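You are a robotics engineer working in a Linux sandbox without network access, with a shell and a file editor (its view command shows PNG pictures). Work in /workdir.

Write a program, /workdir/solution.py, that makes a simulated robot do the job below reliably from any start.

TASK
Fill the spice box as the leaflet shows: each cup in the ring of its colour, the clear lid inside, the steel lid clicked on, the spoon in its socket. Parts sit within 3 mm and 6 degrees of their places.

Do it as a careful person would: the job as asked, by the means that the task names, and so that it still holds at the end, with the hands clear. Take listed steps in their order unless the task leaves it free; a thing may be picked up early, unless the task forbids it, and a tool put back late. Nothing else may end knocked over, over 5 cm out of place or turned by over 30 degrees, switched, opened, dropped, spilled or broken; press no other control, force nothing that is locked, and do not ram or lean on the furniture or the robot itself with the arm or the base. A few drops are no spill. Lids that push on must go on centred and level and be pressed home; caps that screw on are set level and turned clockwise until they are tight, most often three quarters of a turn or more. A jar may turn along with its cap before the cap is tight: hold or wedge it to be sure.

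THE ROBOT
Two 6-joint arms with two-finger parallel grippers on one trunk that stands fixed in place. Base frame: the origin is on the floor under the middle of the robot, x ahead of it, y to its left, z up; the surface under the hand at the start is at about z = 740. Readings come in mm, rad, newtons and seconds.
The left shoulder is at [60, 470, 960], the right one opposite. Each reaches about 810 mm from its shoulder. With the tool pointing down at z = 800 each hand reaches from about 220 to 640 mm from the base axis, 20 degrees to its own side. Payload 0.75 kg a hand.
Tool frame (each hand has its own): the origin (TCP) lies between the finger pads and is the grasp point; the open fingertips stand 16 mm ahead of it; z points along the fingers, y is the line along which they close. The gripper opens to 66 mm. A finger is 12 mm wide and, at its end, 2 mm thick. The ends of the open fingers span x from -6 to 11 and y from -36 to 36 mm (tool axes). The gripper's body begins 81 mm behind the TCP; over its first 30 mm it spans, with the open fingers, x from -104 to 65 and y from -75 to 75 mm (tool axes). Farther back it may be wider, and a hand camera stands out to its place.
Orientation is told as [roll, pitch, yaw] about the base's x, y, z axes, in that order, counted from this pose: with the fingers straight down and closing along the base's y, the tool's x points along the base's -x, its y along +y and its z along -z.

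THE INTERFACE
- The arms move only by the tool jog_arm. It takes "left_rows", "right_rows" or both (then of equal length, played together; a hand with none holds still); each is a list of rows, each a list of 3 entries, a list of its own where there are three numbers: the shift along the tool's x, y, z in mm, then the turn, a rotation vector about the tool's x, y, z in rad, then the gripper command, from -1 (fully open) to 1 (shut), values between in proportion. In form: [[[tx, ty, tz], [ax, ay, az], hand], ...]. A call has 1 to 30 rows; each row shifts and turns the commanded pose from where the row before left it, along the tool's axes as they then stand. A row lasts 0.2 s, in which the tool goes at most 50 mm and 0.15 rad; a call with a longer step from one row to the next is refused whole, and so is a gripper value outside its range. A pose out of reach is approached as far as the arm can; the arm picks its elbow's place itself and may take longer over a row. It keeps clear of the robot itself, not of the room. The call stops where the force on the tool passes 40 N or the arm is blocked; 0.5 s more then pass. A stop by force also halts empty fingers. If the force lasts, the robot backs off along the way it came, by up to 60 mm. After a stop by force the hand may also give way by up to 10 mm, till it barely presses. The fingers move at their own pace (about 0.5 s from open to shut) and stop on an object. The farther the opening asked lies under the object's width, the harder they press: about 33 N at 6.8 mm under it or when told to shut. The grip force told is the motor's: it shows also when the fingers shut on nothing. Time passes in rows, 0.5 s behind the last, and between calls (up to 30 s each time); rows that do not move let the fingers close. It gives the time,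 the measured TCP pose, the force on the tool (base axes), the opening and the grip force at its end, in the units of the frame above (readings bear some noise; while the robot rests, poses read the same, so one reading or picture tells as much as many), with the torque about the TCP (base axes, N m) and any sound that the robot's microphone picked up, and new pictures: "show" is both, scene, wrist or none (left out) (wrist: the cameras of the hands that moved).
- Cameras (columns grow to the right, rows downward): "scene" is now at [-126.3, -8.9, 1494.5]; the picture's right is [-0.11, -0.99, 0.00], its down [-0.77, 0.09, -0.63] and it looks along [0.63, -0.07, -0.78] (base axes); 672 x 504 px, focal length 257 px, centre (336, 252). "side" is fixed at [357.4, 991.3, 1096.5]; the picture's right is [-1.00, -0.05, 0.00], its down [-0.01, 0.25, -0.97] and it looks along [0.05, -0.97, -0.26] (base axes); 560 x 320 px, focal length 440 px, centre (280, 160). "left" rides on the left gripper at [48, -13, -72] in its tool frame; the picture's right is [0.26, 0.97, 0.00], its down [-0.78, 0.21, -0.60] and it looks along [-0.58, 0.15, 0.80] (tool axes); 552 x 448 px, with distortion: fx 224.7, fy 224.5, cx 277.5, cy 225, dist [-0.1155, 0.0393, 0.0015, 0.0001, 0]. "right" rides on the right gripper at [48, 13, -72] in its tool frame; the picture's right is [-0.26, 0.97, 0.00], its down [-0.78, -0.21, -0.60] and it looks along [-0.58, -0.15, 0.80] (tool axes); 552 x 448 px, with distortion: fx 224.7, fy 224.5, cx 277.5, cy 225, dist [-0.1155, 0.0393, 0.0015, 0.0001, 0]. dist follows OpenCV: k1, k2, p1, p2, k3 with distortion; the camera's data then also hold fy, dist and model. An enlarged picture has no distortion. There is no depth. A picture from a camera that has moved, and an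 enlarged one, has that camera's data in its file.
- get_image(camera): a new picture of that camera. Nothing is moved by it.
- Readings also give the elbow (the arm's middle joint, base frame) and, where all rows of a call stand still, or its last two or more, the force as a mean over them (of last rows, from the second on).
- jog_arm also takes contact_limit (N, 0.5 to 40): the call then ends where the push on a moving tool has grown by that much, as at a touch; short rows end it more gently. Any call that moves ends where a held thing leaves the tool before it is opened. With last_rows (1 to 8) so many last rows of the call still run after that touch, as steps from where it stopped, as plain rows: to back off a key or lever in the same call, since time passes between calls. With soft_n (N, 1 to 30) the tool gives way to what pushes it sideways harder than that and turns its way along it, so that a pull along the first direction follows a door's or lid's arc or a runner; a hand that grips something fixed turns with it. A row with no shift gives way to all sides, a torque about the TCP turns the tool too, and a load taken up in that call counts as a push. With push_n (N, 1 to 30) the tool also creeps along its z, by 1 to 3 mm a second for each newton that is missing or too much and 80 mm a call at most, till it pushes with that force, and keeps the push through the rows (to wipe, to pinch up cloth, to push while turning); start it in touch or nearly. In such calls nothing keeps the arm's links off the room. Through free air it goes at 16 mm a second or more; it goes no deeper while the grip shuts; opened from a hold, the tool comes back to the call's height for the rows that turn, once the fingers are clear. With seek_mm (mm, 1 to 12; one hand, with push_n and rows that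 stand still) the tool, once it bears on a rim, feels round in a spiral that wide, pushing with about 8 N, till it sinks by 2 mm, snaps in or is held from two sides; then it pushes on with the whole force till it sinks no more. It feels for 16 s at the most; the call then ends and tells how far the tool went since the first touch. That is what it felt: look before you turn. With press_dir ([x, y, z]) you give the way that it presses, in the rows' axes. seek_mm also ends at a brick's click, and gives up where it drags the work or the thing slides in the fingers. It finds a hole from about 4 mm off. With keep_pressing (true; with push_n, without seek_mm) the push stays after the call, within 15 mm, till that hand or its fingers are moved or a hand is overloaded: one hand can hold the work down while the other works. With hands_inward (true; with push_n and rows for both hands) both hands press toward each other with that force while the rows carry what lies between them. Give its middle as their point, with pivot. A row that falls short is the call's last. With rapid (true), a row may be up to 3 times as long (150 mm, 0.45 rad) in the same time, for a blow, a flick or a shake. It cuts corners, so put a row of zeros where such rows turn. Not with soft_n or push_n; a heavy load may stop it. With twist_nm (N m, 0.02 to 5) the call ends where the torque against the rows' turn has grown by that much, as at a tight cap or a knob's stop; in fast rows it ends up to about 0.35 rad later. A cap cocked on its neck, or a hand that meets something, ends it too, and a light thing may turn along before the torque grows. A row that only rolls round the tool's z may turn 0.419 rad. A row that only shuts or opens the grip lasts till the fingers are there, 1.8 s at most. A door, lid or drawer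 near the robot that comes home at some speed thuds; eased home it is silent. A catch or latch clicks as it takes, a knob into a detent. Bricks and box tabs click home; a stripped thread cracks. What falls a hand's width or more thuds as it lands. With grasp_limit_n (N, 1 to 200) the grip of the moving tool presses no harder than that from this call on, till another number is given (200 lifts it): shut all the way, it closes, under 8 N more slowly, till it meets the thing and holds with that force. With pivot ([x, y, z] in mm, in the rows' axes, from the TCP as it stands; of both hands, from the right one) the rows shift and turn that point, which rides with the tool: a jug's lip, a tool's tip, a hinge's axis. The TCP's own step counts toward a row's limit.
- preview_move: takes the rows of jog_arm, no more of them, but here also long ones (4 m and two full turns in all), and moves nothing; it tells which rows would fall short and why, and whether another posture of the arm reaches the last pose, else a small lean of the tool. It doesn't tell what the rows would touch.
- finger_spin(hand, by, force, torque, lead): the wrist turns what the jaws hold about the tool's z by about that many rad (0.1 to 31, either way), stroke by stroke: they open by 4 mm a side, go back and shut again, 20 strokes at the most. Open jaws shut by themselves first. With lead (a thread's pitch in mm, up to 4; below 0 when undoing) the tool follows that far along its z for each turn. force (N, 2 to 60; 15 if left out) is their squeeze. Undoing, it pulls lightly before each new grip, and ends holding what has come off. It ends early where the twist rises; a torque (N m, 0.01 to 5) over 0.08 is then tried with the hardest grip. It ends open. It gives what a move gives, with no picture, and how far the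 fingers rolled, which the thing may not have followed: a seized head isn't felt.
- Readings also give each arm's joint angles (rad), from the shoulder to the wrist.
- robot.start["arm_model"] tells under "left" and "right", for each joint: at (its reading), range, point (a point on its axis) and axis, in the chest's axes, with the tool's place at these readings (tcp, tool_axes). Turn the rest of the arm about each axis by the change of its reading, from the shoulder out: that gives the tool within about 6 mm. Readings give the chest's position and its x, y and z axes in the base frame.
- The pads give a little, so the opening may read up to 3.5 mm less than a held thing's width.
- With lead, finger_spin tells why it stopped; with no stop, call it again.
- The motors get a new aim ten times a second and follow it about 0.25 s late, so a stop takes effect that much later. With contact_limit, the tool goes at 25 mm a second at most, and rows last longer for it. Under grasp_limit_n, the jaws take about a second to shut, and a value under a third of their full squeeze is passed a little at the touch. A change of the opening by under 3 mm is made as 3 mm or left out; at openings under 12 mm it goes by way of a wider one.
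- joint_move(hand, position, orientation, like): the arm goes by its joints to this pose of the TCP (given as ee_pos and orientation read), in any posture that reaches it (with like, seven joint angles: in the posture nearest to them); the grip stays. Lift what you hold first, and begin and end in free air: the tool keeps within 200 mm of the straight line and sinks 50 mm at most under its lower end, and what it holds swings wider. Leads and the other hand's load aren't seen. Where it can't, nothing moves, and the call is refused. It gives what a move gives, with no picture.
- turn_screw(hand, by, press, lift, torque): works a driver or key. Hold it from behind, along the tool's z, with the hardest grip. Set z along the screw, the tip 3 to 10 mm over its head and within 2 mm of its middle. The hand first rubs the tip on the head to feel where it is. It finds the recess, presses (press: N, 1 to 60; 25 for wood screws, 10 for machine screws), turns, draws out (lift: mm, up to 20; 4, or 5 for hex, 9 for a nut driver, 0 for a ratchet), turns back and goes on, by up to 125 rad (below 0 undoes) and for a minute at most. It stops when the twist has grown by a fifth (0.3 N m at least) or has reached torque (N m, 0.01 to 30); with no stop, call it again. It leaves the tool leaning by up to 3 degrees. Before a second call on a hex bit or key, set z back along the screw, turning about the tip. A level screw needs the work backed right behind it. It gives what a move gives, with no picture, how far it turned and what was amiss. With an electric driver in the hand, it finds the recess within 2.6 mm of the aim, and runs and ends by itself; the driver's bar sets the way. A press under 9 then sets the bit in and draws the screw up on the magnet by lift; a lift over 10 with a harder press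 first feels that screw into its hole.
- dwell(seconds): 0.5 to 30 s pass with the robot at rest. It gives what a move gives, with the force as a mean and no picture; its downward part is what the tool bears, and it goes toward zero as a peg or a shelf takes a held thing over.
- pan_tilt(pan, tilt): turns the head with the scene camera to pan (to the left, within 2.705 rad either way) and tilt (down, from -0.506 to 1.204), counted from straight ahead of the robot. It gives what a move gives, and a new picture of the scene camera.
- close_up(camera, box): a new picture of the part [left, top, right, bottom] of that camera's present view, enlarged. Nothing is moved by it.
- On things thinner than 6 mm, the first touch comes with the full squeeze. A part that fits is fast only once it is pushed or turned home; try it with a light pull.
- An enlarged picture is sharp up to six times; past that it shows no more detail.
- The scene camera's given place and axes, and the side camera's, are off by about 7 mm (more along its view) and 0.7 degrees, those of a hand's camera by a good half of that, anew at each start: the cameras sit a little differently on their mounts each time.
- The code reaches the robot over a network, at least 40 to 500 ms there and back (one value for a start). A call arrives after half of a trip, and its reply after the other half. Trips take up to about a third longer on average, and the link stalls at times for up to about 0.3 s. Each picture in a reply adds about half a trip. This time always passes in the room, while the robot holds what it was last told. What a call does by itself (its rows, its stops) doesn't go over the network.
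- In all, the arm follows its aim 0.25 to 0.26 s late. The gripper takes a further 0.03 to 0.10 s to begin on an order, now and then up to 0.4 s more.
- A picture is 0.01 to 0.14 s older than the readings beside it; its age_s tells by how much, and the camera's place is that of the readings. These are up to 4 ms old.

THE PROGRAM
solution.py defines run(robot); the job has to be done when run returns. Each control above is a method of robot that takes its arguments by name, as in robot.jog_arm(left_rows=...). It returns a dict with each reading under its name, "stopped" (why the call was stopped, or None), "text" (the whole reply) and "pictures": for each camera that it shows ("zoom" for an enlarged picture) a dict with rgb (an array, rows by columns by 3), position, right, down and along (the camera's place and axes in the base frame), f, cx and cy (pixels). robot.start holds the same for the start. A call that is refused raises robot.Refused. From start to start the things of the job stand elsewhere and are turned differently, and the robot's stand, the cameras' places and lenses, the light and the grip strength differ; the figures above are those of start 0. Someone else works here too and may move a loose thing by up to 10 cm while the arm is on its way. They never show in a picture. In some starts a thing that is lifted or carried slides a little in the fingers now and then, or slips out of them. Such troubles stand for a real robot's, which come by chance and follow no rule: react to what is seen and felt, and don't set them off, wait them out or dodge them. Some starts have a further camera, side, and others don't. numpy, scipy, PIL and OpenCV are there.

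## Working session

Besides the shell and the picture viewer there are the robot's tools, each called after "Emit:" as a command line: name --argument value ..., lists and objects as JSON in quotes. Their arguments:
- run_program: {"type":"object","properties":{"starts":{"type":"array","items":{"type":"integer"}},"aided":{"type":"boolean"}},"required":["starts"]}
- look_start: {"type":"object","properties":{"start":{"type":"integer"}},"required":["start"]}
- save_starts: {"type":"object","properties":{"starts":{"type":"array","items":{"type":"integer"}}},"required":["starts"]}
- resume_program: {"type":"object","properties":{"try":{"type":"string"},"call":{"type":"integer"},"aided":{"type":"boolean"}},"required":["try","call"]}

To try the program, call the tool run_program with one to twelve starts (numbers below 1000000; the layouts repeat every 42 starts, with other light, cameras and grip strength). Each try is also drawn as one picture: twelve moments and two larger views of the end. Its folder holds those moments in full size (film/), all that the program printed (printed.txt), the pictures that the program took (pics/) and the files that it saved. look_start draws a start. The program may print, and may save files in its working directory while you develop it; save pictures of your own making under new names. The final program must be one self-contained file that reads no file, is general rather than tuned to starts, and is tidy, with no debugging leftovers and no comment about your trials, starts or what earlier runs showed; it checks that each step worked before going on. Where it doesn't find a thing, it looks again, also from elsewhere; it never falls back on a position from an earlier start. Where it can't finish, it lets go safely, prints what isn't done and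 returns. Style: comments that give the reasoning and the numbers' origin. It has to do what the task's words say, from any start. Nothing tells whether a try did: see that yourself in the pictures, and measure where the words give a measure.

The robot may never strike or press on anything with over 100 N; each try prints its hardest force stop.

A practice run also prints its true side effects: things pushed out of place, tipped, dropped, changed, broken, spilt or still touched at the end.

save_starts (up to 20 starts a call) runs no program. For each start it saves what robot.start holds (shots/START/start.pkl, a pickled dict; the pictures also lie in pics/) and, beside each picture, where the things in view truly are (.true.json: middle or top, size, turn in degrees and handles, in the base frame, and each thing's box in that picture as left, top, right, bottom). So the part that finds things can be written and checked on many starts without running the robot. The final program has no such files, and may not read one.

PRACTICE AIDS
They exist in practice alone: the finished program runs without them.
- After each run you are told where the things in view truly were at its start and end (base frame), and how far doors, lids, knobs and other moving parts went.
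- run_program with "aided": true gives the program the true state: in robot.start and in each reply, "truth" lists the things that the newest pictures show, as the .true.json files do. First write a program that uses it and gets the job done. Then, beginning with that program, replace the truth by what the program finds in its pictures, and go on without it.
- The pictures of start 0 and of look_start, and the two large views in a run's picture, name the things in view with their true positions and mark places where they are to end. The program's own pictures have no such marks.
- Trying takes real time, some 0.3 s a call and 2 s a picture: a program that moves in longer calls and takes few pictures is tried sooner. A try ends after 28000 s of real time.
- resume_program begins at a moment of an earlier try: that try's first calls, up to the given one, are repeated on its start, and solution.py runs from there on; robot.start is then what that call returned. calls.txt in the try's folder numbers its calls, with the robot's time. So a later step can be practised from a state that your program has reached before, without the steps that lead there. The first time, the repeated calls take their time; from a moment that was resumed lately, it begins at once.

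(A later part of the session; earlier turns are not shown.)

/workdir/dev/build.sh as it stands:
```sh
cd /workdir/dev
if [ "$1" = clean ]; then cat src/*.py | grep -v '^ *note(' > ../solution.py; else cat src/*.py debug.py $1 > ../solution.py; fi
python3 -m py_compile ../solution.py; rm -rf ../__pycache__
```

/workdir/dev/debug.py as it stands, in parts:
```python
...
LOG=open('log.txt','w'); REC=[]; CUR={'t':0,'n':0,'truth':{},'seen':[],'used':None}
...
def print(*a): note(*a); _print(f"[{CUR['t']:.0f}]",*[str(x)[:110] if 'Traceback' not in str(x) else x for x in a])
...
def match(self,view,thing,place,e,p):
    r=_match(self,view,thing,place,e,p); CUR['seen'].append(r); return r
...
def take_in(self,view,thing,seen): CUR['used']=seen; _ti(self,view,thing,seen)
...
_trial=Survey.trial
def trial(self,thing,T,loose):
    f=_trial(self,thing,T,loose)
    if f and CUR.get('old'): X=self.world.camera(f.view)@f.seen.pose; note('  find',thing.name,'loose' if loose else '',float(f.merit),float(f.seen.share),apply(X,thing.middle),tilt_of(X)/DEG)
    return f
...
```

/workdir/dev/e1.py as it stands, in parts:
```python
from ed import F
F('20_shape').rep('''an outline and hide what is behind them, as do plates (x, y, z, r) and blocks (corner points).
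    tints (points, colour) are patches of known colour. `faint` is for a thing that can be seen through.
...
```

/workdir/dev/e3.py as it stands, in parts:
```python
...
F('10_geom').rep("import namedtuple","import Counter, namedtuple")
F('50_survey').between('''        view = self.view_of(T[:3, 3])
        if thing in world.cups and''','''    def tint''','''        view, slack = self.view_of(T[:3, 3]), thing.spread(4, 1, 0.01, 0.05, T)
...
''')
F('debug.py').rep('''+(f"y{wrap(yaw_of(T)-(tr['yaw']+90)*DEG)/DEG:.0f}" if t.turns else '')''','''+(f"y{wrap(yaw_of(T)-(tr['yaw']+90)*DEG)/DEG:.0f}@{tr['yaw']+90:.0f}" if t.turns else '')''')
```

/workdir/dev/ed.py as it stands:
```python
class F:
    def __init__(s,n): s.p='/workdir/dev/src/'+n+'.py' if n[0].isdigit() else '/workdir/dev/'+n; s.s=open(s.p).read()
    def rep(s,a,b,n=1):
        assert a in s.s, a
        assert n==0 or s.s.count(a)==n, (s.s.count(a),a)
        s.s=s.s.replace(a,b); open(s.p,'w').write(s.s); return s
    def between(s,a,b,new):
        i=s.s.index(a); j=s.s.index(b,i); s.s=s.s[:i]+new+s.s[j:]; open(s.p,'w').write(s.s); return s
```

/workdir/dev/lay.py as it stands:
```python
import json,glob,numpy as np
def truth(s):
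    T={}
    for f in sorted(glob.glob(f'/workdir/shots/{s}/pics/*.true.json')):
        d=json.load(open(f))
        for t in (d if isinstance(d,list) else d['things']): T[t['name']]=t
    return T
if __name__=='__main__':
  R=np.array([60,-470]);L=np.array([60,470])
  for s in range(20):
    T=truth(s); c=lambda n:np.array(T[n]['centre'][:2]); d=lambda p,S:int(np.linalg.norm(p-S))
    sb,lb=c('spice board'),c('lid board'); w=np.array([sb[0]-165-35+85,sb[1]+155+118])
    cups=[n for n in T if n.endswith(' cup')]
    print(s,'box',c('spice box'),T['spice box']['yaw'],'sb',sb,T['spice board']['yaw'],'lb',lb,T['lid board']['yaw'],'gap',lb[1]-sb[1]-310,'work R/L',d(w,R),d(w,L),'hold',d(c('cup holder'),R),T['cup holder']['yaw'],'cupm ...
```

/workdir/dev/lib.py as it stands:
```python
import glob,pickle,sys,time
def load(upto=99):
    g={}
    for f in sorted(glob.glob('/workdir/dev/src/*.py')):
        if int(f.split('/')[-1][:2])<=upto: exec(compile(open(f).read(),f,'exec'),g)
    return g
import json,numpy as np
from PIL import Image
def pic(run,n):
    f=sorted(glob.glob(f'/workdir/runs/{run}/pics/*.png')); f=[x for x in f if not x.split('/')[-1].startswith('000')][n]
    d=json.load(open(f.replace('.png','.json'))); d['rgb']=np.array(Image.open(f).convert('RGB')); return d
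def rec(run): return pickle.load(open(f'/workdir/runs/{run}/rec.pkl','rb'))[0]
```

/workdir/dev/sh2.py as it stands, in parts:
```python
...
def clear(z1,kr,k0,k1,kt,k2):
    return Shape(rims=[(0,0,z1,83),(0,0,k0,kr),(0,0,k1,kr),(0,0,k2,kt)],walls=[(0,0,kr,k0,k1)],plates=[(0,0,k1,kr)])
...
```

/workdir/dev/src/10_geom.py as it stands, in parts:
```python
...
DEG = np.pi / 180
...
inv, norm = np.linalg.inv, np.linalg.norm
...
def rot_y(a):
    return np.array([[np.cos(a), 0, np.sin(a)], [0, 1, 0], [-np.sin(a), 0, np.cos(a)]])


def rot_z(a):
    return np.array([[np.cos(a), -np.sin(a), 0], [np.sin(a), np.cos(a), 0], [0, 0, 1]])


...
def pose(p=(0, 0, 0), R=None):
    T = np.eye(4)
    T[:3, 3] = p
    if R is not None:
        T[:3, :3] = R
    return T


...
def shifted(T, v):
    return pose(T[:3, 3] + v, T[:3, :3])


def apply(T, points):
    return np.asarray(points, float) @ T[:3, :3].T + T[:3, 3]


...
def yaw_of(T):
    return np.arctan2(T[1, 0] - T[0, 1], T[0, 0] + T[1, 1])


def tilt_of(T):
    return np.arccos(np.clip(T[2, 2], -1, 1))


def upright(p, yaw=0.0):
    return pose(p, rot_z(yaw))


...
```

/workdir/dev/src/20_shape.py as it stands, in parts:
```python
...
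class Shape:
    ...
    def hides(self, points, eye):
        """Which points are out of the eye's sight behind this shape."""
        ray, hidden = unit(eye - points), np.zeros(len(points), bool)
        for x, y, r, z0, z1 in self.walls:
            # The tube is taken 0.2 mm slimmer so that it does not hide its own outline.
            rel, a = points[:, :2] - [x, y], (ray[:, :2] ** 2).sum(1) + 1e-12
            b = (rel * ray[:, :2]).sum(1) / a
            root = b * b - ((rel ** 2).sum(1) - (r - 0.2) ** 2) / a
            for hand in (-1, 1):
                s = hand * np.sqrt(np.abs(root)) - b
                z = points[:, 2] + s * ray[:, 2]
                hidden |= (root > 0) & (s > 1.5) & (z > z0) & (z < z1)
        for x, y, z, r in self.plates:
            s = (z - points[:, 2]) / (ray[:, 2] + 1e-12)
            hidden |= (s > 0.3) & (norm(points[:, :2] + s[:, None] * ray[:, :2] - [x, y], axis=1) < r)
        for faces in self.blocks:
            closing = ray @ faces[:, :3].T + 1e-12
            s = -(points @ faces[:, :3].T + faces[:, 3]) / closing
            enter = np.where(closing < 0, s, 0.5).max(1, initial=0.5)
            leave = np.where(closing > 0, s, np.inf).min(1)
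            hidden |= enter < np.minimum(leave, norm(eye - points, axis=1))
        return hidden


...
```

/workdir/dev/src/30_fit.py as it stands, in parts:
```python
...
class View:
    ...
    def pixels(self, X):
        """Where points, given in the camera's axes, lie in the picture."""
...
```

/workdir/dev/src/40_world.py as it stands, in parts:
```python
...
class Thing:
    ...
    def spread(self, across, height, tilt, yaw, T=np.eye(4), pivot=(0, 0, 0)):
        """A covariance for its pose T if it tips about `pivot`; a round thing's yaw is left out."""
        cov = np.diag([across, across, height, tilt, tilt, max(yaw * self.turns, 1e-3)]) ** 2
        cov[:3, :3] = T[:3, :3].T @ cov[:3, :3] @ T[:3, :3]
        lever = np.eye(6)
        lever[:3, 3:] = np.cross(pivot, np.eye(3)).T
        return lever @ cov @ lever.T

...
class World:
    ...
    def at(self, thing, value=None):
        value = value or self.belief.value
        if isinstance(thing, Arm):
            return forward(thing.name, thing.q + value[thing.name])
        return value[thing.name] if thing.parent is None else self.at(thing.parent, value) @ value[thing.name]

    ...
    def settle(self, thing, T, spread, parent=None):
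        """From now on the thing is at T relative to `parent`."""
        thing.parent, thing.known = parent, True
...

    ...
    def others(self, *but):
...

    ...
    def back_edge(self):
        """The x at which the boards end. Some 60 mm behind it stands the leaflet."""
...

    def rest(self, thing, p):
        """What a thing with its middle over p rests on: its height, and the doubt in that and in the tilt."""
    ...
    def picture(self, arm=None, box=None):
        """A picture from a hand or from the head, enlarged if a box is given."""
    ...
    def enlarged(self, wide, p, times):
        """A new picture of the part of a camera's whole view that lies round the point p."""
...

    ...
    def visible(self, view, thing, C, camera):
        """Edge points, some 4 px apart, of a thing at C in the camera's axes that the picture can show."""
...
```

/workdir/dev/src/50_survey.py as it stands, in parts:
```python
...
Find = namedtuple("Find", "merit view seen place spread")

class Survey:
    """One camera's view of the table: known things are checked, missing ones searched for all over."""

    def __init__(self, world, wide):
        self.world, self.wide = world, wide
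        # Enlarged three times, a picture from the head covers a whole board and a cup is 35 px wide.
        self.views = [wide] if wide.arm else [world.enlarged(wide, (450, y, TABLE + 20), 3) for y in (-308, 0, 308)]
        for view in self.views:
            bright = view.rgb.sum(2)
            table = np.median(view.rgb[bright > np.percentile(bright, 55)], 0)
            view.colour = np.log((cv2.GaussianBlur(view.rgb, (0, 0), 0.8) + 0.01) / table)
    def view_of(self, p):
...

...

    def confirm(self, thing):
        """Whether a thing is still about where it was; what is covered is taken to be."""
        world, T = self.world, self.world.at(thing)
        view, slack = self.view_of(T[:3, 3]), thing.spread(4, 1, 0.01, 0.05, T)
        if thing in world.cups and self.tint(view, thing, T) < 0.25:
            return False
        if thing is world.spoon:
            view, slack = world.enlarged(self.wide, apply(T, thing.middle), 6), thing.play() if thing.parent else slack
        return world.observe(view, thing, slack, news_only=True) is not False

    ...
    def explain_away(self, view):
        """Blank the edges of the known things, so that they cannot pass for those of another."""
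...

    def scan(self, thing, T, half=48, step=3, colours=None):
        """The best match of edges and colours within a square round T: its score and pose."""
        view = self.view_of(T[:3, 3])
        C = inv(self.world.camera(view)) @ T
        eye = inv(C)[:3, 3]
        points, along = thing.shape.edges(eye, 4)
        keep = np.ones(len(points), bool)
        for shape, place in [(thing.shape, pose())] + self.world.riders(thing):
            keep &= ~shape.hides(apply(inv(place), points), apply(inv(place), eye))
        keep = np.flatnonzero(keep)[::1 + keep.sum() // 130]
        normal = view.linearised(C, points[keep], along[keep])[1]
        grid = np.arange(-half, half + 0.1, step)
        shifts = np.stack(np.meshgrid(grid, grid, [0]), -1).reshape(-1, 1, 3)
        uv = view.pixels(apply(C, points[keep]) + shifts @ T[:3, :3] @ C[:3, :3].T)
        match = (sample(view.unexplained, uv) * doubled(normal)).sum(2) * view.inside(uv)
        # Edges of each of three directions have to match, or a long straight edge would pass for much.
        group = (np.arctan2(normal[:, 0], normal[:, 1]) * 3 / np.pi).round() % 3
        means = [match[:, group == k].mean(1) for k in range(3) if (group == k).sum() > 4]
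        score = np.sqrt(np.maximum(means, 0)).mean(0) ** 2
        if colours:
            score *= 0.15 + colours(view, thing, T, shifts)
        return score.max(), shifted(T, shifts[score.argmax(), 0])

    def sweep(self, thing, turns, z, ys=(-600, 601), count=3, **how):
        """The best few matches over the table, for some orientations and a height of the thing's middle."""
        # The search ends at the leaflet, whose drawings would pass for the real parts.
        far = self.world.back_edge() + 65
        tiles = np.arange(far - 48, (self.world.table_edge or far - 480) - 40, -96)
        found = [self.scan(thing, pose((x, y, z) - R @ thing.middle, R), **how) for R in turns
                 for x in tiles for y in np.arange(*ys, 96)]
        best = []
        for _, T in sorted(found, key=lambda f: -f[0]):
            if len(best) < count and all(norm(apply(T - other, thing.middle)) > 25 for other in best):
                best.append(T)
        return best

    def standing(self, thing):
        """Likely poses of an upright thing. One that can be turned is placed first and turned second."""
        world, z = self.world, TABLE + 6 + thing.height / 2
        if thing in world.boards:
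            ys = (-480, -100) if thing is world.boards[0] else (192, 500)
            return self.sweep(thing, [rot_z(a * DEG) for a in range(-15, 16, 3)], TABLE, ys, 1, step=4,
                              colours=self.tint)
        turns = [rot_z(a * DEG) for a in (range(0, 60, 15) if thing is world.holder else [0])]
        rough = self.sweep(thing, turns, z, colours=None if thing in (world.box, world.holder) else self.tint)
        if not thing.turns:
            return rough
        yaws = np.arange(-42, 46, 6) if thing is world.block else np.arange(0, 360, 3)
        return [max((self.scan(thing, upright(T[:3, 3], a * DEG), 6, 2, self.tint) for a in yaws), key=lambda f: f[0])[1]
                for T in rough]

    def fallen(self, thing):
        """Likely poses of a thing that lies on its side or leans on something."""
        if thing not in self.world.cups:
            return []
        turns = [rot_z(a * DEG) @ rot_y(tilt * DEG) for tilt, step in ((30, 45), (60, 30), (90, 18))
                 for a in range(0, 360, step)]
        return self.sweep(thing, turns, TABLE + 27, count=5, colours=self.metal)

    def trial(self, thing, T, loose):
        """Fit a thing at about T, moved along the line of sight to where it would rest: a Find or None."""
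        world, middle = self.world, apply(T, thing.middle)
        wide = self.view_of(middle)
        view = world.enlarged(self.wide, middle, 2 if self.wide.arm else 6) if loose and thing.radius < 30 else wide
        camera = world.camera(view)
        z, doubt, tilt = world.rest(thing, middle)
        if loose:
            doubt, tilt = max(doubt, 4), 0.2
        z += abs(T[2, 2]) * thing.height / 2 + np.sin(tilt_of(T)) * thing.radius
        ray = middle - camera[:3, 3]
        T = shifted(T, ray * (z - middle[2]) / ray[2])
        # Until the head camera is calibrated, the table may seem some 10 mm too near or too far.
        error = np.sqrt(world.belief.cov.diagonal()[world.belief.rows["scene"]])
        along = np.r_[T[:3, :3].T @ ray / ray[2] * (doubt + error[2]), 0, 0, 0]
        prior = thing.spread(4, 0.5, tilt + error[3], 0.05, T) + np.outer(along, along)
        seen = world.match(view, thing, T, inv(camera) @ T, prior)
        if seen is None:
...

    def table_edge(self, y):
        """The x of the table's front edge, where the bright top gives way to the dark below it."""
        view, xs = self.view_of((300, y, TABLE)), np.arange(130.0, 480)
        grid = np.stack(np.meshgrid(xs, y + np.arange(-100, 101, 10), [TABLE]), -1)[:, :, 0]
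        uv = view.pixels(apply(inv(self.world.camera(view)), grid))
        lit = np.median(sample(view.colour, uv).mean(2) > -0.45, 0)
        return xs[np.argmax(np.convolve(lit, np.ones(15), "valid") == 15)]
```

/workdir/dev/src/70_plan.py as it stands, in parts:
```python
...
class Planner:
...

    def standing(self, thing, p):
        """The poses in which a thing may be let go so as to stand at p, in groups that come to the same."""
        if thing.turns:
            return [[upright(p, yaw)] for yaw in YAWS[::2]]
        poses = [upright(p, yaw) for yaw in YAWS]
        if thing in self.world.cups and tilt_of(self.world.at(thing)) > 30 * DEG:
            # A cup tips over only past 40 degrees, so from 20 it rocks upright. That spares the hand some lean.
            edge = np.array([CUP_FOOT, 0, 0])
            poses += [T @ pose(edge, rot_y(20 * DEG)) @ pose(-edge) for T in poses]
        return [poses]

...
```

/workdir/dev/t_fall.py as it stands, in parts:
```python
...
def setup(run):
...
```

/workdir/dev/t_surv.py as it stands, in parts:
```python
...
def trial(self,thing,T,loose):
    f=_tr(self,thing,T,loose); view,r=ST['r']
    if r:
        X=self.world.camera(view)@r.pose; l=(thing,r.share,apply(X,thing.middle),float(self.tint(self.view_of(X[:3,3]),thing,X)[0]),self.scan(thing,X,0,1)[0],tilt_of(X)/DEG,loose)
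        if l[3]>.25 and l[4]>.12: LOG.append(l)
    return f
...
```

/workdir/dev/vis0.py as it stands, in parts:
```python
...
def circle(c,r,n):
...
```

View /workdir/dev/m.png

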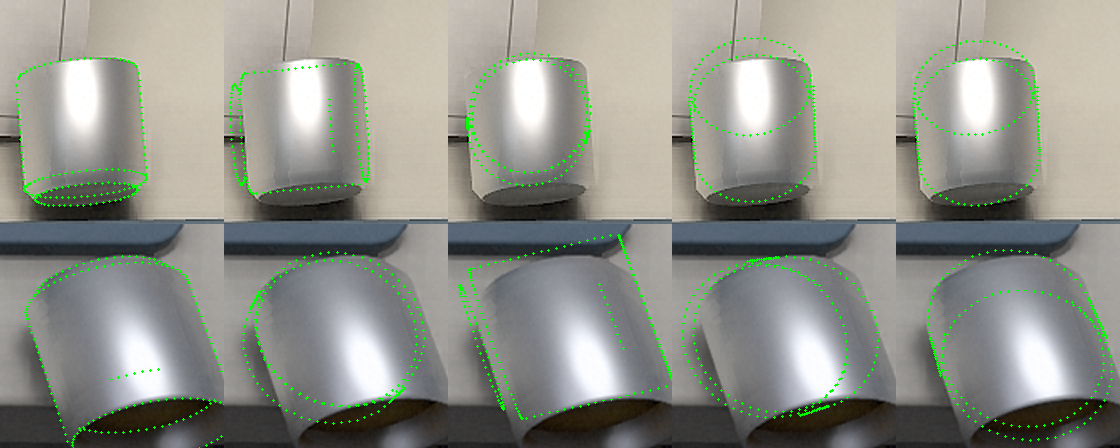

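```bash
cd /workdir/dev && cat > e7.py <<'E'
from ed import F
F('20_shape').rep("(s > 1.5)","(s > 1)")
f=F('50_survey')
f.rep('''    def scan(self, thing, T, half=48, step=3, colours=None):
        """The best match of edges and colours within a square round T: its score and pose."""
        view = self.view_of(T[:3, 3])
''','''    def scan(self, thing, T, half=48, step=3, colours=None, view=None):
        """The best match of edges and colours within a square round T: its score and pose."""
        view = view or self.view_of(T[:3, 3])
''')
f.rep('''count=3, **how):''','''count=3, behind=65, **how):''')
f.rep("far = self.world.back_edge() + 65","far = self.world.back_edge() + behind")
f.between("    def standing(","    def table_edge",'''    def standing(self, thing):
        """Finds of an upright thing. One that can be turned is placed first and turned second."""
        world, z = self.world, TABLE + 6 + thing.height / 2
        if thing in world.boards:
            ys = (-480, -100) if thing is world.boards[0] else (192, 500)
            return [self.trial(thing, T) for T in self.sweep(thing, [rot_z(a * DEG) for a in range(-15, 16, 3)],
                                                             TABLE, ys, 1, step=4, colours=self.tint)]
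        turns = [rot_z(a * DEG) for a in (range(0, 60, 15) if thing is world.holder else [0])]
        rough = self.sweep(thing, turns, z, colours=None if thing in (world.box, world.holder) else self.tint)
        if thing.turns:
            yaws = np.arange(-42, 46, 6) if thing is world.block else np.arange(0, 360, 3)
            rough = [best_of((self.scan(thing, upright(T[:3, 3], a * DEG), 6, 2, self.tint) for a in yaws), 1)[0]
                     for T in rough]
        return [self.trial(thing, T) for T in rough]

    def fallen(self, thing):
        """Finds of a part that lies or leans: likely places first, then many attitudes in a close view of each."""
        world, finds = self.world, []
        if thing in world.cups:
            places = self.sweep(thing, leaning((30, 60, 90), 25), TABLE + 27, count=12, behind=45, colours=self.metal)
            turns, half, step = leaning(range(15, 91, 15), 14), 15, 1.5
        elif thing.radius > 80 and thing.name in world.belief.value:
            # A wide part stays about where it fell, and leans by no more than the height of the box allows.
            places = [world.at(thing)]
            yaws = yaw_of(places[0]) + (np.arange(-30, 31, 10) * DEG if thing.turns else np.zeros(1))
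            turns, half, step = [R @ rot_z(a - yaw_of(R)) for R in leaning(range(0, 41, 8), 8) for a in yaws], 90, 3
        else:
            return []
        for T in places:
            middle = apply(T, thing.middle)
            middle[2] = min(middle[2], TABLE + 45)
            view = world.enlarged(self.wide, middle, (6 if thing.radius < 30 else 3) / (3 if self.wide.arm else 1))
            self.explain_away(view)
            scores = (self.scan(thing, pose(middle - R @ thing.middle, R), half, step, view=view) for R in turns)
            finds += [self.trial(thing, guess, view) for guess in best_of(scores, 8)]
            if any(find and find.seen.share > 0.7 for find in finds):
                break
        return finds

    def trial(self, thing, T, close=None):
        """Fit a thing at about T, moved along the line of sight to where it would rest: a Find or None.

        A thing that leans is fitted in a close view, and has to match better, as it has more ways to.
        """
        world, middle = self.world, apply(T, thing.middle)
        wide = self.view_of(middle)
        view, camera = close or wide, world.camera(close or wide)
        z, doubt, tilt = world.rest(thing, middle)
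        if close:
            doubt, tilt = max(doubt, 4), 0.12
        z += abs(T[2, 2]) * thing.height / 2 + np.sin(tilt_of(T)) * thing.radius
        ray = middle - camera[:3, 3]
        T = shifted(T, ray * (z - middle[2]) / ray[2])
        # Until the head camera is calibrated, the table may seem some 10 mm too near or too far.
        error = np.sqrt(world.belief.cov.diagonal()[world.belief.rows["scene"]])
        along = np.r_[T[:3, :3].T @ ray / ray[2] * (doubt + error[2]), 0, 0, 0]
        prior = thing.spread(4, 0.5, tilt + error[3], 0.08, T, thing.middle) + np.outer(along, along)
        seen = world.match(view, thing, T, inv(camera) @ T, prior)
        if seen is None or seen.share < thing.sure + (0.17 if close else 0.1):
            return None
        found = camera @ seen.pose
        if thing in world.cups and any(norm(apply(found - world.at(cup), cup.middle)) < 30
                                       for cup in world.others() if cup in world.cups):
            return None
        # Real things have 0.3 to 0.7 of their edges to themselves, and a tint of 0.6 or more.
        own, tint = self.scan(thing, found, 0)[0], self.tint(wide, thing, found)[0]
        if own < 0.15 or tint < 0.3:
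            return None
        merit = seen.share if close else seen.share * own * (0.5 + tint)
        return Find(merit, view, seen, T, thing.spread(30, doubt, 2 * tilt, 0.3, T, thing.middle))

    def hunt(self, things):
        """Search for missing things, first for all of them upright and then in other poses."""
        world = self.world
        for search_for in (self.standing, self.fallen):
            for thing in [t for t in things if not t.known]:
                for view in self.views:
                    self.explain_away(view)
                finds = [find for find in search_for(thing) if find]
                if finds:
                    best = max(finds, key=lambda find: find.merit)
                    world.settle(thing, best.place, best.spread)
                    world.take_in(best.view, thing, best.seen)
                if thing is world.box and finds and world.table_edge is None:
                    world.table_edge = self.table_edge(world.at(thing)[1, 3])

''')
f.rep('''        best = []
        for _, T in sorted(found, key=lambda f: -f[0]):
''','''        best = []
        for T in best_of(found, len(found)):
''')
f.rep('''

class Survey:''','''

def best_of(scored, n):
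    return [T for _, T in sorted(scored, key=lambda pair: -pair[0])[:n]]


def leaning(tilts, apart):
    """Attitudes at some tilts (degrees), with their axes about `apart` degrees from each other."""
    return [rot_z(a) @ rot_y(tilt * DEG) for tilt in tilts
            for a in np.linspace(0, 2 * np.pi, int(360 * np.sin(tilt * DEG) / apart) + 1, endpoint=False)]


class Survey:''')
F('debug.py').rep("def trial(self,thing,T,loose):\n    f=_trial(self,thing,T,loose)\n    if f and CUR.get('old'):","def trial(self,thing,T,loose=None):\n    f=_trial(self,thing,T,loose)\n    if f and (CUR.get('old') or loose):")
F('t_surv.py').rep("def trial(self,thing,T,loose):","def trial(self,thing,T,loose=None):")
E
python3 e7.py; sed -n '/def carry/,/def free_spots/p' src/70_plan.py | head -3; grep -h "cumin" ../runs/018_start{1,43,7,49}/log.txt | cut -c1-60,200-420 | head -12
```

```text
    def carry(self, thing, start, goals, arm=None):
        """The best Plan for bringing a thing from `start` to one of the goals, or None.

[4] survey right board:[ 439 -319  740]y-1 left board:[449 2-1 salt:[ 394 -275  749] fennel:[ 382 -351  749] mustard:[ 491 -246  749] chilli:[ 585 -182  749] turmeric:[ 336 -411  749] rock salt:[ 367 -186  749] cumin:[ 273 -313  743]t19 spoon:[ 311 -193  749]y-1
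[51] survey right board:[ 447 -326  740]y-1T[ 450 -315  755]der:[ 572 -424  746]y-57t7T[ 577 -411  755]e[ -5 -14   1]y-1@-56t7/7 steel lid:[534 297 749]T[523 310 774]e[ 11 -13   0] clear lid:[369 197 749]T[358 206 759]e[11 -9  0] spoon block:[ 318 -199  749]y-1 salt:[ 401 -281  74
[51] cumin True {'name': 'cumin cup', 'centre': [272.0, -309
[4] survey right board:[ 438 -315  740]y-1 left board:[444 2-1 salt:[ 393 -271  749] fennel:[ 381 -348  749] mustard:[ 489 -242  749] chilli:[ 582 -177  749] turmeric:[ 335 -408  749] rock salt:[ 364 -183  749] cumin:[ 258 -311  745]t4 spoon:[ 308 -190  749]y-1
[51] survey right board:[ 448 -319  740]y-0T[ 450 -315  755]ear lid:[363 203 749]T[358 206 759]e[ 5 -3  0] spoon block:[ 316 -193  749]y-1 salt:[ 401 -275  749]T[ 400 -270  770]e[ 1 -5  0] fennel:[ 390 -352  749]T[ 390 -347  770]e[ 0 -5  0] mustard:[ 497 -245  749]T[ 497 -240  770
[51] cumin True {'name': 'cumin cup', 'centre': [272.0, -309
[4] survey right board:[ 451 -203  740]y0 left board:[429 36:[ 401 -159  749] fennel:[ 427 -243  749] mustard:[477 -65 749] chilli:[579 -95 749] turmeric:[ 427 -355  744] rock salt:[284  -6 740] cumin:[ 271 -148  743]t11 spoon:[316 -79 749]y0
[57] survey right board:[ 451 -213  740]y0T[ 450 -215  755]e86t5T[ 564 -302  756]e[1 2 1]y0@-86t5/5 steel lid:[497 424 749]T[497 420 774]e[0 4 0] clear lid:[356 290 749]T[356 286 759]e[0 4 0] spoon block:[316 -88 749]y0 salt:[ 400 -168  749]T[ 400 -170  770]e[0 2 1] fennel:[ 426 -
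[57] cumin True {'name': 'cumin cup', 'centre': [270.0, -155
[4] survey right board:[ 462 -209  740]y1 left board:[434 36:[ 413 -165  749] fennel:[ 439 -249  749] mustard:[487 -70 749] chilli:[590 -98 749] turmeric:[ 441 -361  744] rock salt:[294 -13 740] cumin:[ 283 -149  743]t11 spoon:[327 -86 749]y0
[54] survey right board:[ 454 -215  740]y0T[ 450 -215  755]e5T[ 564 -302  756]e[3 0 2]y1@-86t5/5 steel lid:[498 421 749]T[497 420 774]e[1 1 0] clear lid:[358 287 749]T[356 286 759]e[2 1 0] spoon block:[319 -91 749]y-0 salt:[ 404 -171  749]T[ 400 -170  770]e[ 4 -1  0] fennel:[ 429 
[54] cumin True {'name': 'cumin cup', 'centre': [270.0, -155
```

```bash
cd /workdir/dev && cat > e8.py <<'E'
from ed import F
f=F('50_survey')
f.between("    def fallen(","    def trial(",'''    def fallen(self, thing):
        """Finds of a part that lies or leans. A cup may have rolled anywhere; a wide part stays where it fell."""
        world, finds = self.world, []
        if thing in world.cups:
            for T in self.sweep(thing, leaning((30, 60, 90), 25), TABLE + 27, count=12, behind=45, colours=self.metal):
                finds += self.close_look(thing, T, 15)
                if any(find and find.merit > 0.7 for find in finds):
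                    break
        elif thing.radius > 80 and thing.name in world.belief.value:
            finds = self.close_look(thing, world.at(thing), 90)
        return finds

    def close_look(self, thing, T, half):
        """Finds of a part within `half` of T, from many attitudes tried on an enlarged picture."""
        if thing in self.world.cups:
            turns, times, step = leaning(range(0, 91, 15), 14), 6, 1.5
        else:      # the box is not high enough to prop a wide part up by more than 40 degrees
            yaws = yaw_of(T) + (np.arange(-30, 31, 10) * DEG if thing.turns else np.zeros(1))
            turns, times, step = [R @ rot_z(a - yaw_of(R)) for R in leaning(range(0, 41, 8), 8) for a in yaws], 3, 3
        middle = np.minimum(apply(T, thing.middle), [np.inf, np.inf, TABLE + 45])
        view = self.world.enlarged(self.wide, middle, times / 3 if self.wide.arm else times)
        self.explain_away(view)
        scores = (self.scan(thing, pose(middle - R @ thing.middle, R), half, step, view=view) for R in turns)
        return [self.trial(thing, guess, view) for guess in best_of(scores, 8)]

''')
f.between("                finds = [find for find in search_for","                if thing is world.box and finds",'''                finds = [find for find in search_for(thing) if find]
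                if finds:
                    best = max(finds, key=lambda find: find.merit)
                    middle = apply(best.place, thing.middle)
                    if search_for == self.standing and thing.base and world.rest(thing, middle)[2] > 0.1:
                        closer = [find for find in self.close_look(thing, best.place, 12) if find]
                        best = max(closer, key=lambda find: find.merit, default=best)
                    world.settle(thing, best.place, best.spread)
                    world.take_in(best.view, thing, best.seen)
''')
E
python3 e8.py; sh build.sh; cat > n6.py <<'E'
from t_fall import *
for s in sys.argv[1:]:
    w,sv,th,c,z=setup(f'018_start{s}'); t0=time.time()
    old=w.enlarged
    def enl(wide,p,times):
        if norm((p-c)[:2])<35: return z
        return sv.view_of(p)
    w.enlarged=enl; LOG.clear(); sv.hunt([th]); T=w.at(th) if th.known else pose()
    print(s,th.known,c,apply(T,th.middle),tilt_of(T)/DEG,np.arctan2(T[1,2],T[0,2])/DEG,round(time.time()-t0),[(round(l[1],2),l[2].round().tolist(),round(l[5])) for l in LOG if l[1]>.52],flush=True)
E
(python3 n6.py 1 43 6 48 > a.txt 2>&1 & python3 n6.py 7 49 15 57 > b.txt 2>&1; wait); cat a.txt b.txt | sed 's/np.float[0-9]*//g' | cut -c1-420
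```

```text
1 True [ 272. -309.  767.] [ 263.2 -308.6  770.8] 23.129576901630468 179.5298600656478 3 [((0.61), [269.0, -315.0, 756.0], 19), ((0.53), [268.0, -321.0, 767.0], 40), ((0.53), [267.0, -320.0, 767.0], 40), ((0.8), [265.0, -310.0, 767.0], 23), ((0.8), [265.0, -310.0, 767.0], 23), ((0.8), [265.0, -310.0, 767.0], 23), ((0.6), [268.0, -320.0, 768.0], 41), ((0.55), [268.0, -314.0, 757.0], 18), ((0.56), [268.0, -314.0, 756.0
43 True [ 272. -309.  767.] [ 261.9 -306.9  768.9] 22.98960972714761 179.5884928838294 3 [((0.77), [265.0, -310.0, 763.0], 23), ((0.8), [263.0, -308.0, 766.0], 23), ((0.7), [268.0, -313.0, 758.0], 23), ((0.79), [263.0, -308.0, 766.0], 23), ((0.58), [273.0, -322.0, 753.0], 35)]
6 True [ 639. -198.  767.] [ 287.5 -167.2  769.5] 61.54019800039385 0.28315055329239125 42 [((0.58), [282.0, -358.0, 760.0], 94), ((0.59), [281.0, -357.0, 766.0], 77), ((0.66), [289.0, -212.0, 768.0], 62), ((0.53), [478.0, -360.0, 791.0], 97), ((0.55), [627.0, -187.0, 766.0], 60), ((0.55), [627.0, -188.0, 765.0], 60), ((0.74), [295.0, -170.0, 756.0], 62)]
48 True [ 639. -198.  767.] [ 639.1 -203.3  769. ] 57.097387517101104 3.144808180902281 31 [((0.57), [252.0, -340.0, 828.0], 96), ((0.56), [250.0, -338.0, 832.0], 97), ((0.53), [288.0, -370.0, 766.0], 82), ((0.71), [641.0, -204.0, 767.0], 57), ((0.72), [641.0, -204.0, 767.0], 57), ((0.54), [672.0, -210.0, 747.0], 102)]
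7 True [ 270. -155.  766.] [ 269.3 -144.1  769. ] 20.256539613414795 -179.44733023846717 3 [((0.62), [272.0, -147.0, 759.0], 14), ((0.68), [278.0, -149.0, 754.0], 20), ((0.67), [277.0, -148.0, 754.0], 20), ((0.72), [271.0, -145.0, 766.0], 20), ((0.66), [277.0, -148.0, 755.0], 20), ((0.64), [270.0, -145.0, 767.0], 17), ((0.52), [277.0, -149.0, 743.0], 70), ((0.68), [279.0, -153.0, 757.0], 33), ((0.66), [277.0, -148.0,
49 True [ 270. -155.  766.] [ 280.3 -151.6  769.3] 20.076866326363913 -178.7611310220373 3 [((0.69), [288.0, -155.0, 754.0], 19), ((0.62), [290.0, -156.0, 756.0], 27), ((0.54), [288.0, -159.0, 756.0], 24), ((0.72), [281.0, -152.0, 768.0], 20), ((0.56), [290.0, -156.0, 757.0], 27), ((0.58), [284.0, -153.0, 762.0], 19)]
15 True [ 243. -383.  761.] [ 235.7 -388.5  761.9] 88.95463709018333 2.4069472909955296 46 [((0.62), [235.0, -388.0, 764.0], 89), ((0.62), [302.0, -228.0, 750.0], 61), ((0.53), [518.0, -355.0, 756.0], 44), ((0.55), [626.0, 552.0, 770.0], 44), ((0.56), [646.0, 558.0, 751.0], 40)]
57 True [ 243. -383.  761.] [ 232.5 -384.7  762.4] 88.77509251613816 1.70302363881032 44 [((0.61), [231.0, -383.0, 765.0], 89), ((0.63), [291.0, -211.0, 770.0], 61), ((0.67), [286.0, -216.0, 779.0], 61), ((0.58), [367.0, -214.0, 809.0], 100), ((0.52), [654.0, 515.0, 774.0], 39), ((0.62), [669.0, 515.0, 759.0], 39)]
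```

```bash
cd /workdir/dev && python3 - <<'E'
from ed import F
f=F('50_survey')
f.rep("if own < 0.15 or tint < 0.3:","if own < 0.15 or tint < 0.3 and tilt_of(found) < 1:      # in a lying cup the spice is too dark to tell")
f.rep("if thing in world.cups and self.tint(view, thing, T) < 0.25:","if thing in world.cups and tilt_of(T) < 1 and self.tint(view, thing, T) < 0.25:")
F('t_surv.py').rep("if l[3]>.25 and l[4]>.12","if (l[3]>.25 or loose) and l[4]>.12")
E
cat > n5.py <<'E'
from t_fall import *
rows=[]
for s in (6,):
    w,sv,th,c,z=setup(f'018_start{s}'); cam=w.camera(z); R=[]
    w.enlarged=lambda *a:z
    _tr=sv.trial; ims=[]
    def tr(t,T,close):
        f=_tr(t,T,close); sn=ST['r'][1]; X=cam@sn.pose
        print(apply(T,th.middle),round(tilt_of(T)/DEG),round(np.arctan2(T[1,2],T[0,2])/DEG),'->',round(sn.share,2),apply(X,th.middle),round(tilt_of(X)/DEG),round(np.arctan2(X[1,2],X[0,2])/DEG),w.rest(th,apply(T,th.middle)))
        P=w.visible(z,th,sn.pose,cam)[0]; m=z.pixels(apply(inv(cam),c)).astype(int)
        im=cv2.resize((z.rgb[m[1]-70:m[1]+70,m[0]-70:m[0]+70,::-1]**.7*255).astype(np.uint8),(224,224),interpolation=cv2.INTER_CUBIC)
        for u in (z.pixels(apply(sn.pose,P))-m+70.5)*1.6: cv2.circle(im,(int(u[0]),int(u[1])),1,(0,255,0),-1)
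        ims.append(im)
    sv.trial=tr; sv.close_look(th,upright((637,-195,767-21.5)),15)
    rows.append(np.hstack(ims[:5]))
cv2.imwrite('m.png',np.vstack(rows))
E
rm -f m.png; python3 n5.py
```

```text
[ 632.5 -189.   767. ] 60 0 -> 0.74 [ 629.8 -187.3  769.6] 58 4 (np.float64(740.0), 0.5, 0.002)
[ 646. -207.  767.] 90 -69 -> 0.28 [ 633.3 -203.3  779.2] 93 -80 (np.float64(740.0), 0.5, 0.002)
[ 638.5 -202.5  767. ] 45 0 -> 0.38 [ 637.4 -203.3  769.3] 45 5 (np.float64(740.0), 0.5, 0.002)
[ 638.5 -198.   767. ] 90 -97 -> 0.36 [ 637.9 -197.2  767.7] 86 -100 (np.float64(740.0), 0.5, 0.002)
[ 643.  -202.5  767. ] 75 115 -> 0.3 [ 646.6 -204.1  758.7] 68 106 (np.float64(740.0), 0.5, 0.002)
[ 641.5 -189.   767. ] 45 171 -> 0.39 [ 640.  -186.7  768.4] 47 168 (np.float64(740.0), 0.5, 0.002)
[ 649. -189.  767.] 60 172 -> 0.3 [ 624.3 -185.6  787.5] 64 165 (np.float64(740.0), 0.5, 0.002)
[ 637. -189.  767.] 15 154 -> 0.45 [ 630.4 -186.4  774.1] 17 137 (np.float64(740.0), 0.5, 0.002)
```

View /workdir/dev/m.png

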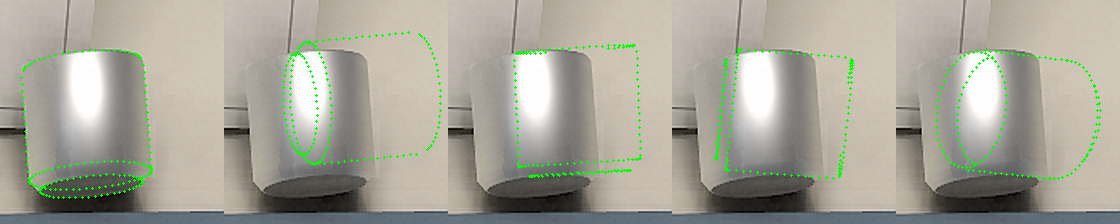

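```bash
cd /workdir/dev && cat > n7.py <<'E'
from t_fall import *
for s in sys.argv[1:]:
    w,sv,th,c,z=setup(f'018_start{s}'); sv.explain_away(z); base=[v.unexplained for v in sv.views+[z]]
    for al in (0,1.0):
        for v,b in zip(sv.views+[z],base): v.unexplained=b-al*cv2.GaussianBlur(b,(0,0),3.5)
        t0=time.time(); out=[]
        for X in sv.sweep(th,leaning((30,60,90),25),TABLE+27,count=6,behind=45,colours=sv.metal): out.append(f"{sv.scan(th,X,0,colours=sv.metal)[0]:.2f}"+(f'T{tilt_of(X)/DEG:.0f}/{np.arctan2(X[1,2],X[0,2])/DEG:.0f}' if norm((apply(X,th.middle)-c)[:2])<22 else ''))
        R=sorted([sv.scan(th,pose(c-Rm@th.middle,Rm),18,1.5,view=z) for Rm in leaning(range(0,91,15),14)],key=lambda r:-r[0])
        print(s,al,out,[f"{sc:.2f}:{tilt_of(X)/DEG:.0f}/{np.arctan2(X[1,2],X[0,2])/DEG:.0f}" for sc,X in R[:5]],round(time.time()-t0),flush=True)
E
(python3 n7.py 6 48 > a.txt 2>&1 & python3 n7.py 15 57 > b.txt 2>&1; wait); cat a.txt b.txt
```

```text
6 0 ['0.40', '0.32', '0.36T60/166', '0.30', '0.27', '0.26'] ['0.24:60/0', '0.23:90/-69', '0.23:90/-97', '0.23:75/115', '0.22:45/0'] 28
6 1.0 ['0.15T90/-72', '0.08', '0.09', '0.11T60/-111', '0.09', '0.10'] ['0.11:60/0', '0.08:75/173', '0.08:45/-19', '0.07:15/154', '0.07:45/0'] 28
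48 0 ['0.34', '0.31T60/111', '0.21', '0.28T60/-166', '0.25T90/0', '0.23'] ['0.24:60/0', '0.24:45/0', '0.23:45/-152', '0.23:60/125', '0.22:90/97'] 28
48 1.0 ['0.16T90/96', '0.13', '0.10', '0.11T90/168', '0.10', '0.10'] ['0.13:60/0', '0.11:45/0', '0.09:90/97', '0.08:75/173', '0.08:45/19'] 27
15 0 ['0.43T30/135', '0.27', '0.31', '0.29', '0.30', '0.29'] ['0.46:90/180', '0.32:75/173', '0.30:30/138', '0.28:30/166', '0.28:30/111'] 28
15 1.0 ['0.15T30/135', '0.15', '0.14', '0.10', '0.10', '0.11'] ['0.21:90/180', '0.13:75/173', '0.10:45/38', '0.10:90/0', '0.08:60/-78'] 28
57 0 ['0.47T30/135', '0.34', '0.39', '0.24', '0.30', '0.29'] ['0.46:90/180', '0.31:75/173', '0.31:30/138', '0.27:30/111', '0.27:90/0'] 28
57 1.0 ['0.17T30/135', '0.09', '0.14', '0.10', '0.05', '0.10'] ['0.21:90/180', '0.12:75/173', '0.10:45/38', '0.10:90/0', '0.07:30/55'] 27
```

```bash
cd /workdir/dev && python3 - <<'E'
from ed import F
f=F('50_survey')
f.rep('''    def explain_away(self, view):
        """Blank the edges of the known things, so that they cannot pass for those of another."""''','''    def explain_away(self, view, blur=1.3):
        """Keep only thin edges, not shading, and blank those of known things lest they pass for another's."""''')
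f.rep("cv2.circle(free, (round(u), round(v)), 3, 0, -1)","cv2.circle(free, (round(u), round(v)), round(2.3 * blur), 0, -1)")
f.rep("        view.unexplained = cv2.GaussianBlur(view.field * free[..., None], (0, 0), 1.3)\n","""        fine, coarse = (cv2.GaussianBlur(view.field, (0, 0), k * blur) for k in (1, 3))
        view.unexplained = (2 * fine - 1.6 * coarse) * cv2.GaussianBlur(free, (0, 0), blur)[..., None]
""")
f.rep("        self.explain_away(view)\n        scores","        self.explain_away(view, 2.2)\n        scores")
E
cat > n7.py <<'E'
from t_fall import *
for s in sys.argv[1:]:
    w,sv,th,c,z=setup(f'018_start{s}'); sv.explain_away(z,2.2)
    for ap in (25,):
        t0=time.time(); out=[]
        for X in sv.sweep(th,leaning((30,60,90),ap),TABLE+27,count=6,behind=45,colours=sv.metal): out.append(f"{sv.scan(th,X,0,colours=sv.metal)[0]:.2f}"+(f'T{tilt_of(X)/DEG:.0f}/{np.arctan2(X[1,2],X[0,2])/DEG:.0f}' if norm((apply(X,th.middle)-c)[:2])<22 else ''))
        R=sorted([sv.scan(th,pose(c-Rm@th.middle,Rm),18,1.5,view=z) for Rm in leaning(range(0,91,15),14)],key=lambda r:-r[0])
        print(s,ap,out,[f"{sc:.2f}:{tilt_of(X)/DEG:.0f}/{np.arctan2(X[1,2],X[0,2])/DEG:.0f}" for sc,X in R[:5]],round(time.time()-t0),flush=True)
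E
( (python3 n7.py 6 48; python3 t_surv.py 016_start42 016_start45 016_start46 016_start47 016_start50 016_start51) > a.txt 2>&1 & (python3 n7.py 15 57;python3 t_surv.py 016_start52 016_start53 016_start56 016_start59 016_start60 016_start61) > b.txt 2>&1; wait); cat a.txt b.txt| sed 's/ x-//g' | cut -c1-330
```

```text
6 25 ['0.38T90/-72', '0.26', '0.31T60/-111', '0.26', '0.23', '0.26'] ['0.24:45/0', '0.24:90/-69', '0.21:75/115', '0.21:90/-97', '0.20:45/-152'] 27
48 25 ['0.38T60/111', '0.31T60/-166', '0.25', '0.20', '0.25T90/0', '0.24'] ['0.25:90/97', '0.25:45/0', '0.24:45/-152', '0.23:75/115', '0.22:60/110'] 26
016_start42 righ 79/62/66|left 81/76/77|box 71/78/69 x32/40/22|hold 87/87/71|stee 69/99/58|clea 81/100/46 x23/61/12|spoo 82/94/77 x52/56/14|salt 72/95/56 x48/97/26|fenn 73/83/47|must 75/91/52|chil 73/76/51|turm 81/77/54 x45/29/21|rock 76/93/52|cumi 77/92/52 25s
016_start45 righ 80/71/60|left 84/76/73|box 73/80/69 x36/40/21|hold 89/64/70|stee 77/100/56|clea 82/100/50|spoo 85/90/76 x48/31/31|salt 82/94/53 x46/97/21|fenn 79/81/50|must 83/93/57|chil 84/78/45|turm 81/76/58 x48/27/15|rock 77/88/47|cumi 87/90/58L 26s
016_start46 righ 86/76/65|left 84/76/72|box 72/74/67 x32/40/24|hold 86/79/73 t5/5|stee 74/99/57|clea 82/99/49 x34/72/13|spoo 87/90/78|salt 84/95/59 x52/74/28|fenn 78/83/55|must 77/91/48|chil 81/79/59|turm 80/70/59 x55/30/25|rock 79/90/52|cumi 81/91/50 25s
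016_start47 righ 81/76/64|left 81/76/71|box 70/72/66 x31/40/27|hold 82/85/72 t5/5|stee 70/99/59|clea 80/100/40 x27/82/13|spoo 84/93/74|salt 70/96/53 x44/84/41|fenn 73/79/50|must 74/95/58|chil 84/76/63L|turm 78/76/63L x46/33/22|rock 71/92/44 x26/31/12|cumi 80/94/51 27s
016_start50 righ 81/73/63|left 83/76/79|box 71/80/68 x37/40/17|hold 87/74/69 x37/28/16 t4/4|stee 72/98/57|clea 82/100/48 x30/73/12|spoo 84/91/77 x47/48/23|salt 78/96/56 x34/87/35|fenn 78/84/50|must 81/97/50|chil 88/78/64L|turm 84/74/57L x47/31/23|rock 74/91/45|cumi 79/93/51 27s
016_start51 righ 85/58/71|left 83/75/74|box 72/85/65 x38/40/22|hold 82/83/71 t5/5|stee 70/99/60|clea 79/100/42 x28/33/14|spoo 85/94/76 x43/39/29|salt 72/96/54 x31/85/31|fenn 77/86/52|must 81/98/59|chil 73/77/62|turm 78/73/60 x45/25/25|rock 67/88/55 x31/32/13|cumi 79/93/55 24s
15 25 ['0.45T30/135', '0.36', '0.28', '0.28', '0.29', '0.26'] ['0.46:90/180', '0.28:75/173', '0.27:45/38', '0.26:90/0', '0.26:30/138'] 27
57 25 ['0.46T30/135', '0.35', '0.20', '0.22', '0.26', '0.26'] ['0.47:90/180', '0.31:75/173', '0.28:90/0', '0.27:30/138', '0.27:45/38'] 27
016_start52 righ 84/68/61|left 83/77/69|box 70/52/64 x32/40/20|hold 87/68/66|stee 77/95/53|clea 80/100/41|spoo 86/85/72 x48/35/31|salt 79/97/45 x44/97/24|fenn 74/83/42|must 80/95/46|chil 78/79/44|turm 80/78/59 x52/29/16|rock 68/86/34|cumi 79/93/54 25s
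016_start53 righ 82/55/67|left 84/77/71|box 71/77/65 x39/40/13|hold 87/66/64|stee 76/96/55|clea 78/100/43 x26/91/14|spoo 83/87/72 x50/61/13|salt 73/95/48 x47/96/23|fenn 72/85/39|must 76/92/46|chil 79/79/43|turm 79/77/54|rock 73/81/47|cumi 72/94/36 25s
016_start56 righ 82/72/68|left 85/77/74|box 72/78/67 x39/40/23|hold 89/80/74|stee 76/99/57|clea 82/100/48 x35/83/13|spoo 85/95/75 x55/49/22|salt 83/96/61 x40/79/36|fenn 76/84/52|must 78/97/56|chil 84/84/68L|turm 82/76/62 x48/33/27|rock 76/87/49 x35/31/15|cumi 75/94/44 26s
016_start59 righ 83/68/68|left 82/73/71|box 71/74/66 x32/40/25|hold 86/74/68|stee 71/97/59|clea 81/99/45|spoo 84/94/80 x48/53/21|salt 83/97/59 x35/78/30|fenn 84/84/53|must 79/93/60|chil 80/75/50|turm 81/73/59L x46/28/16|rock 78/91/49|cumi 71/90/48 26s
016_start60 righ 82/52/62|left 83/76/72|box 74/85/69 x36/40/20|hold 88/71/69|stee 76/100/58|clea 81/99/50 x30/79/14|spoo 87/94/78 x51/53/21|salt 80/94/54 x44/88/15|fenn 76/82/53|must 80/91/54|chil 86/73/61|turm 81/69/62|rock 78/88/47|cumi 86/91/59L 26s
016_start61 righ 81/61/69|left 83/75/76|box 70/75/66 x30/40/23|hold 86/75/70|stee 70/99/60|clea 81/99/47 x33/34/21|spoo 85/83/80 x49/41/19|salt 77/90/52 x46/96/22|fenn 75/79/48|must 78/90/57|chil 74/78/50|turm 73/70/57|rock 73/92/46|cumi 79/89/58L 26s
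```

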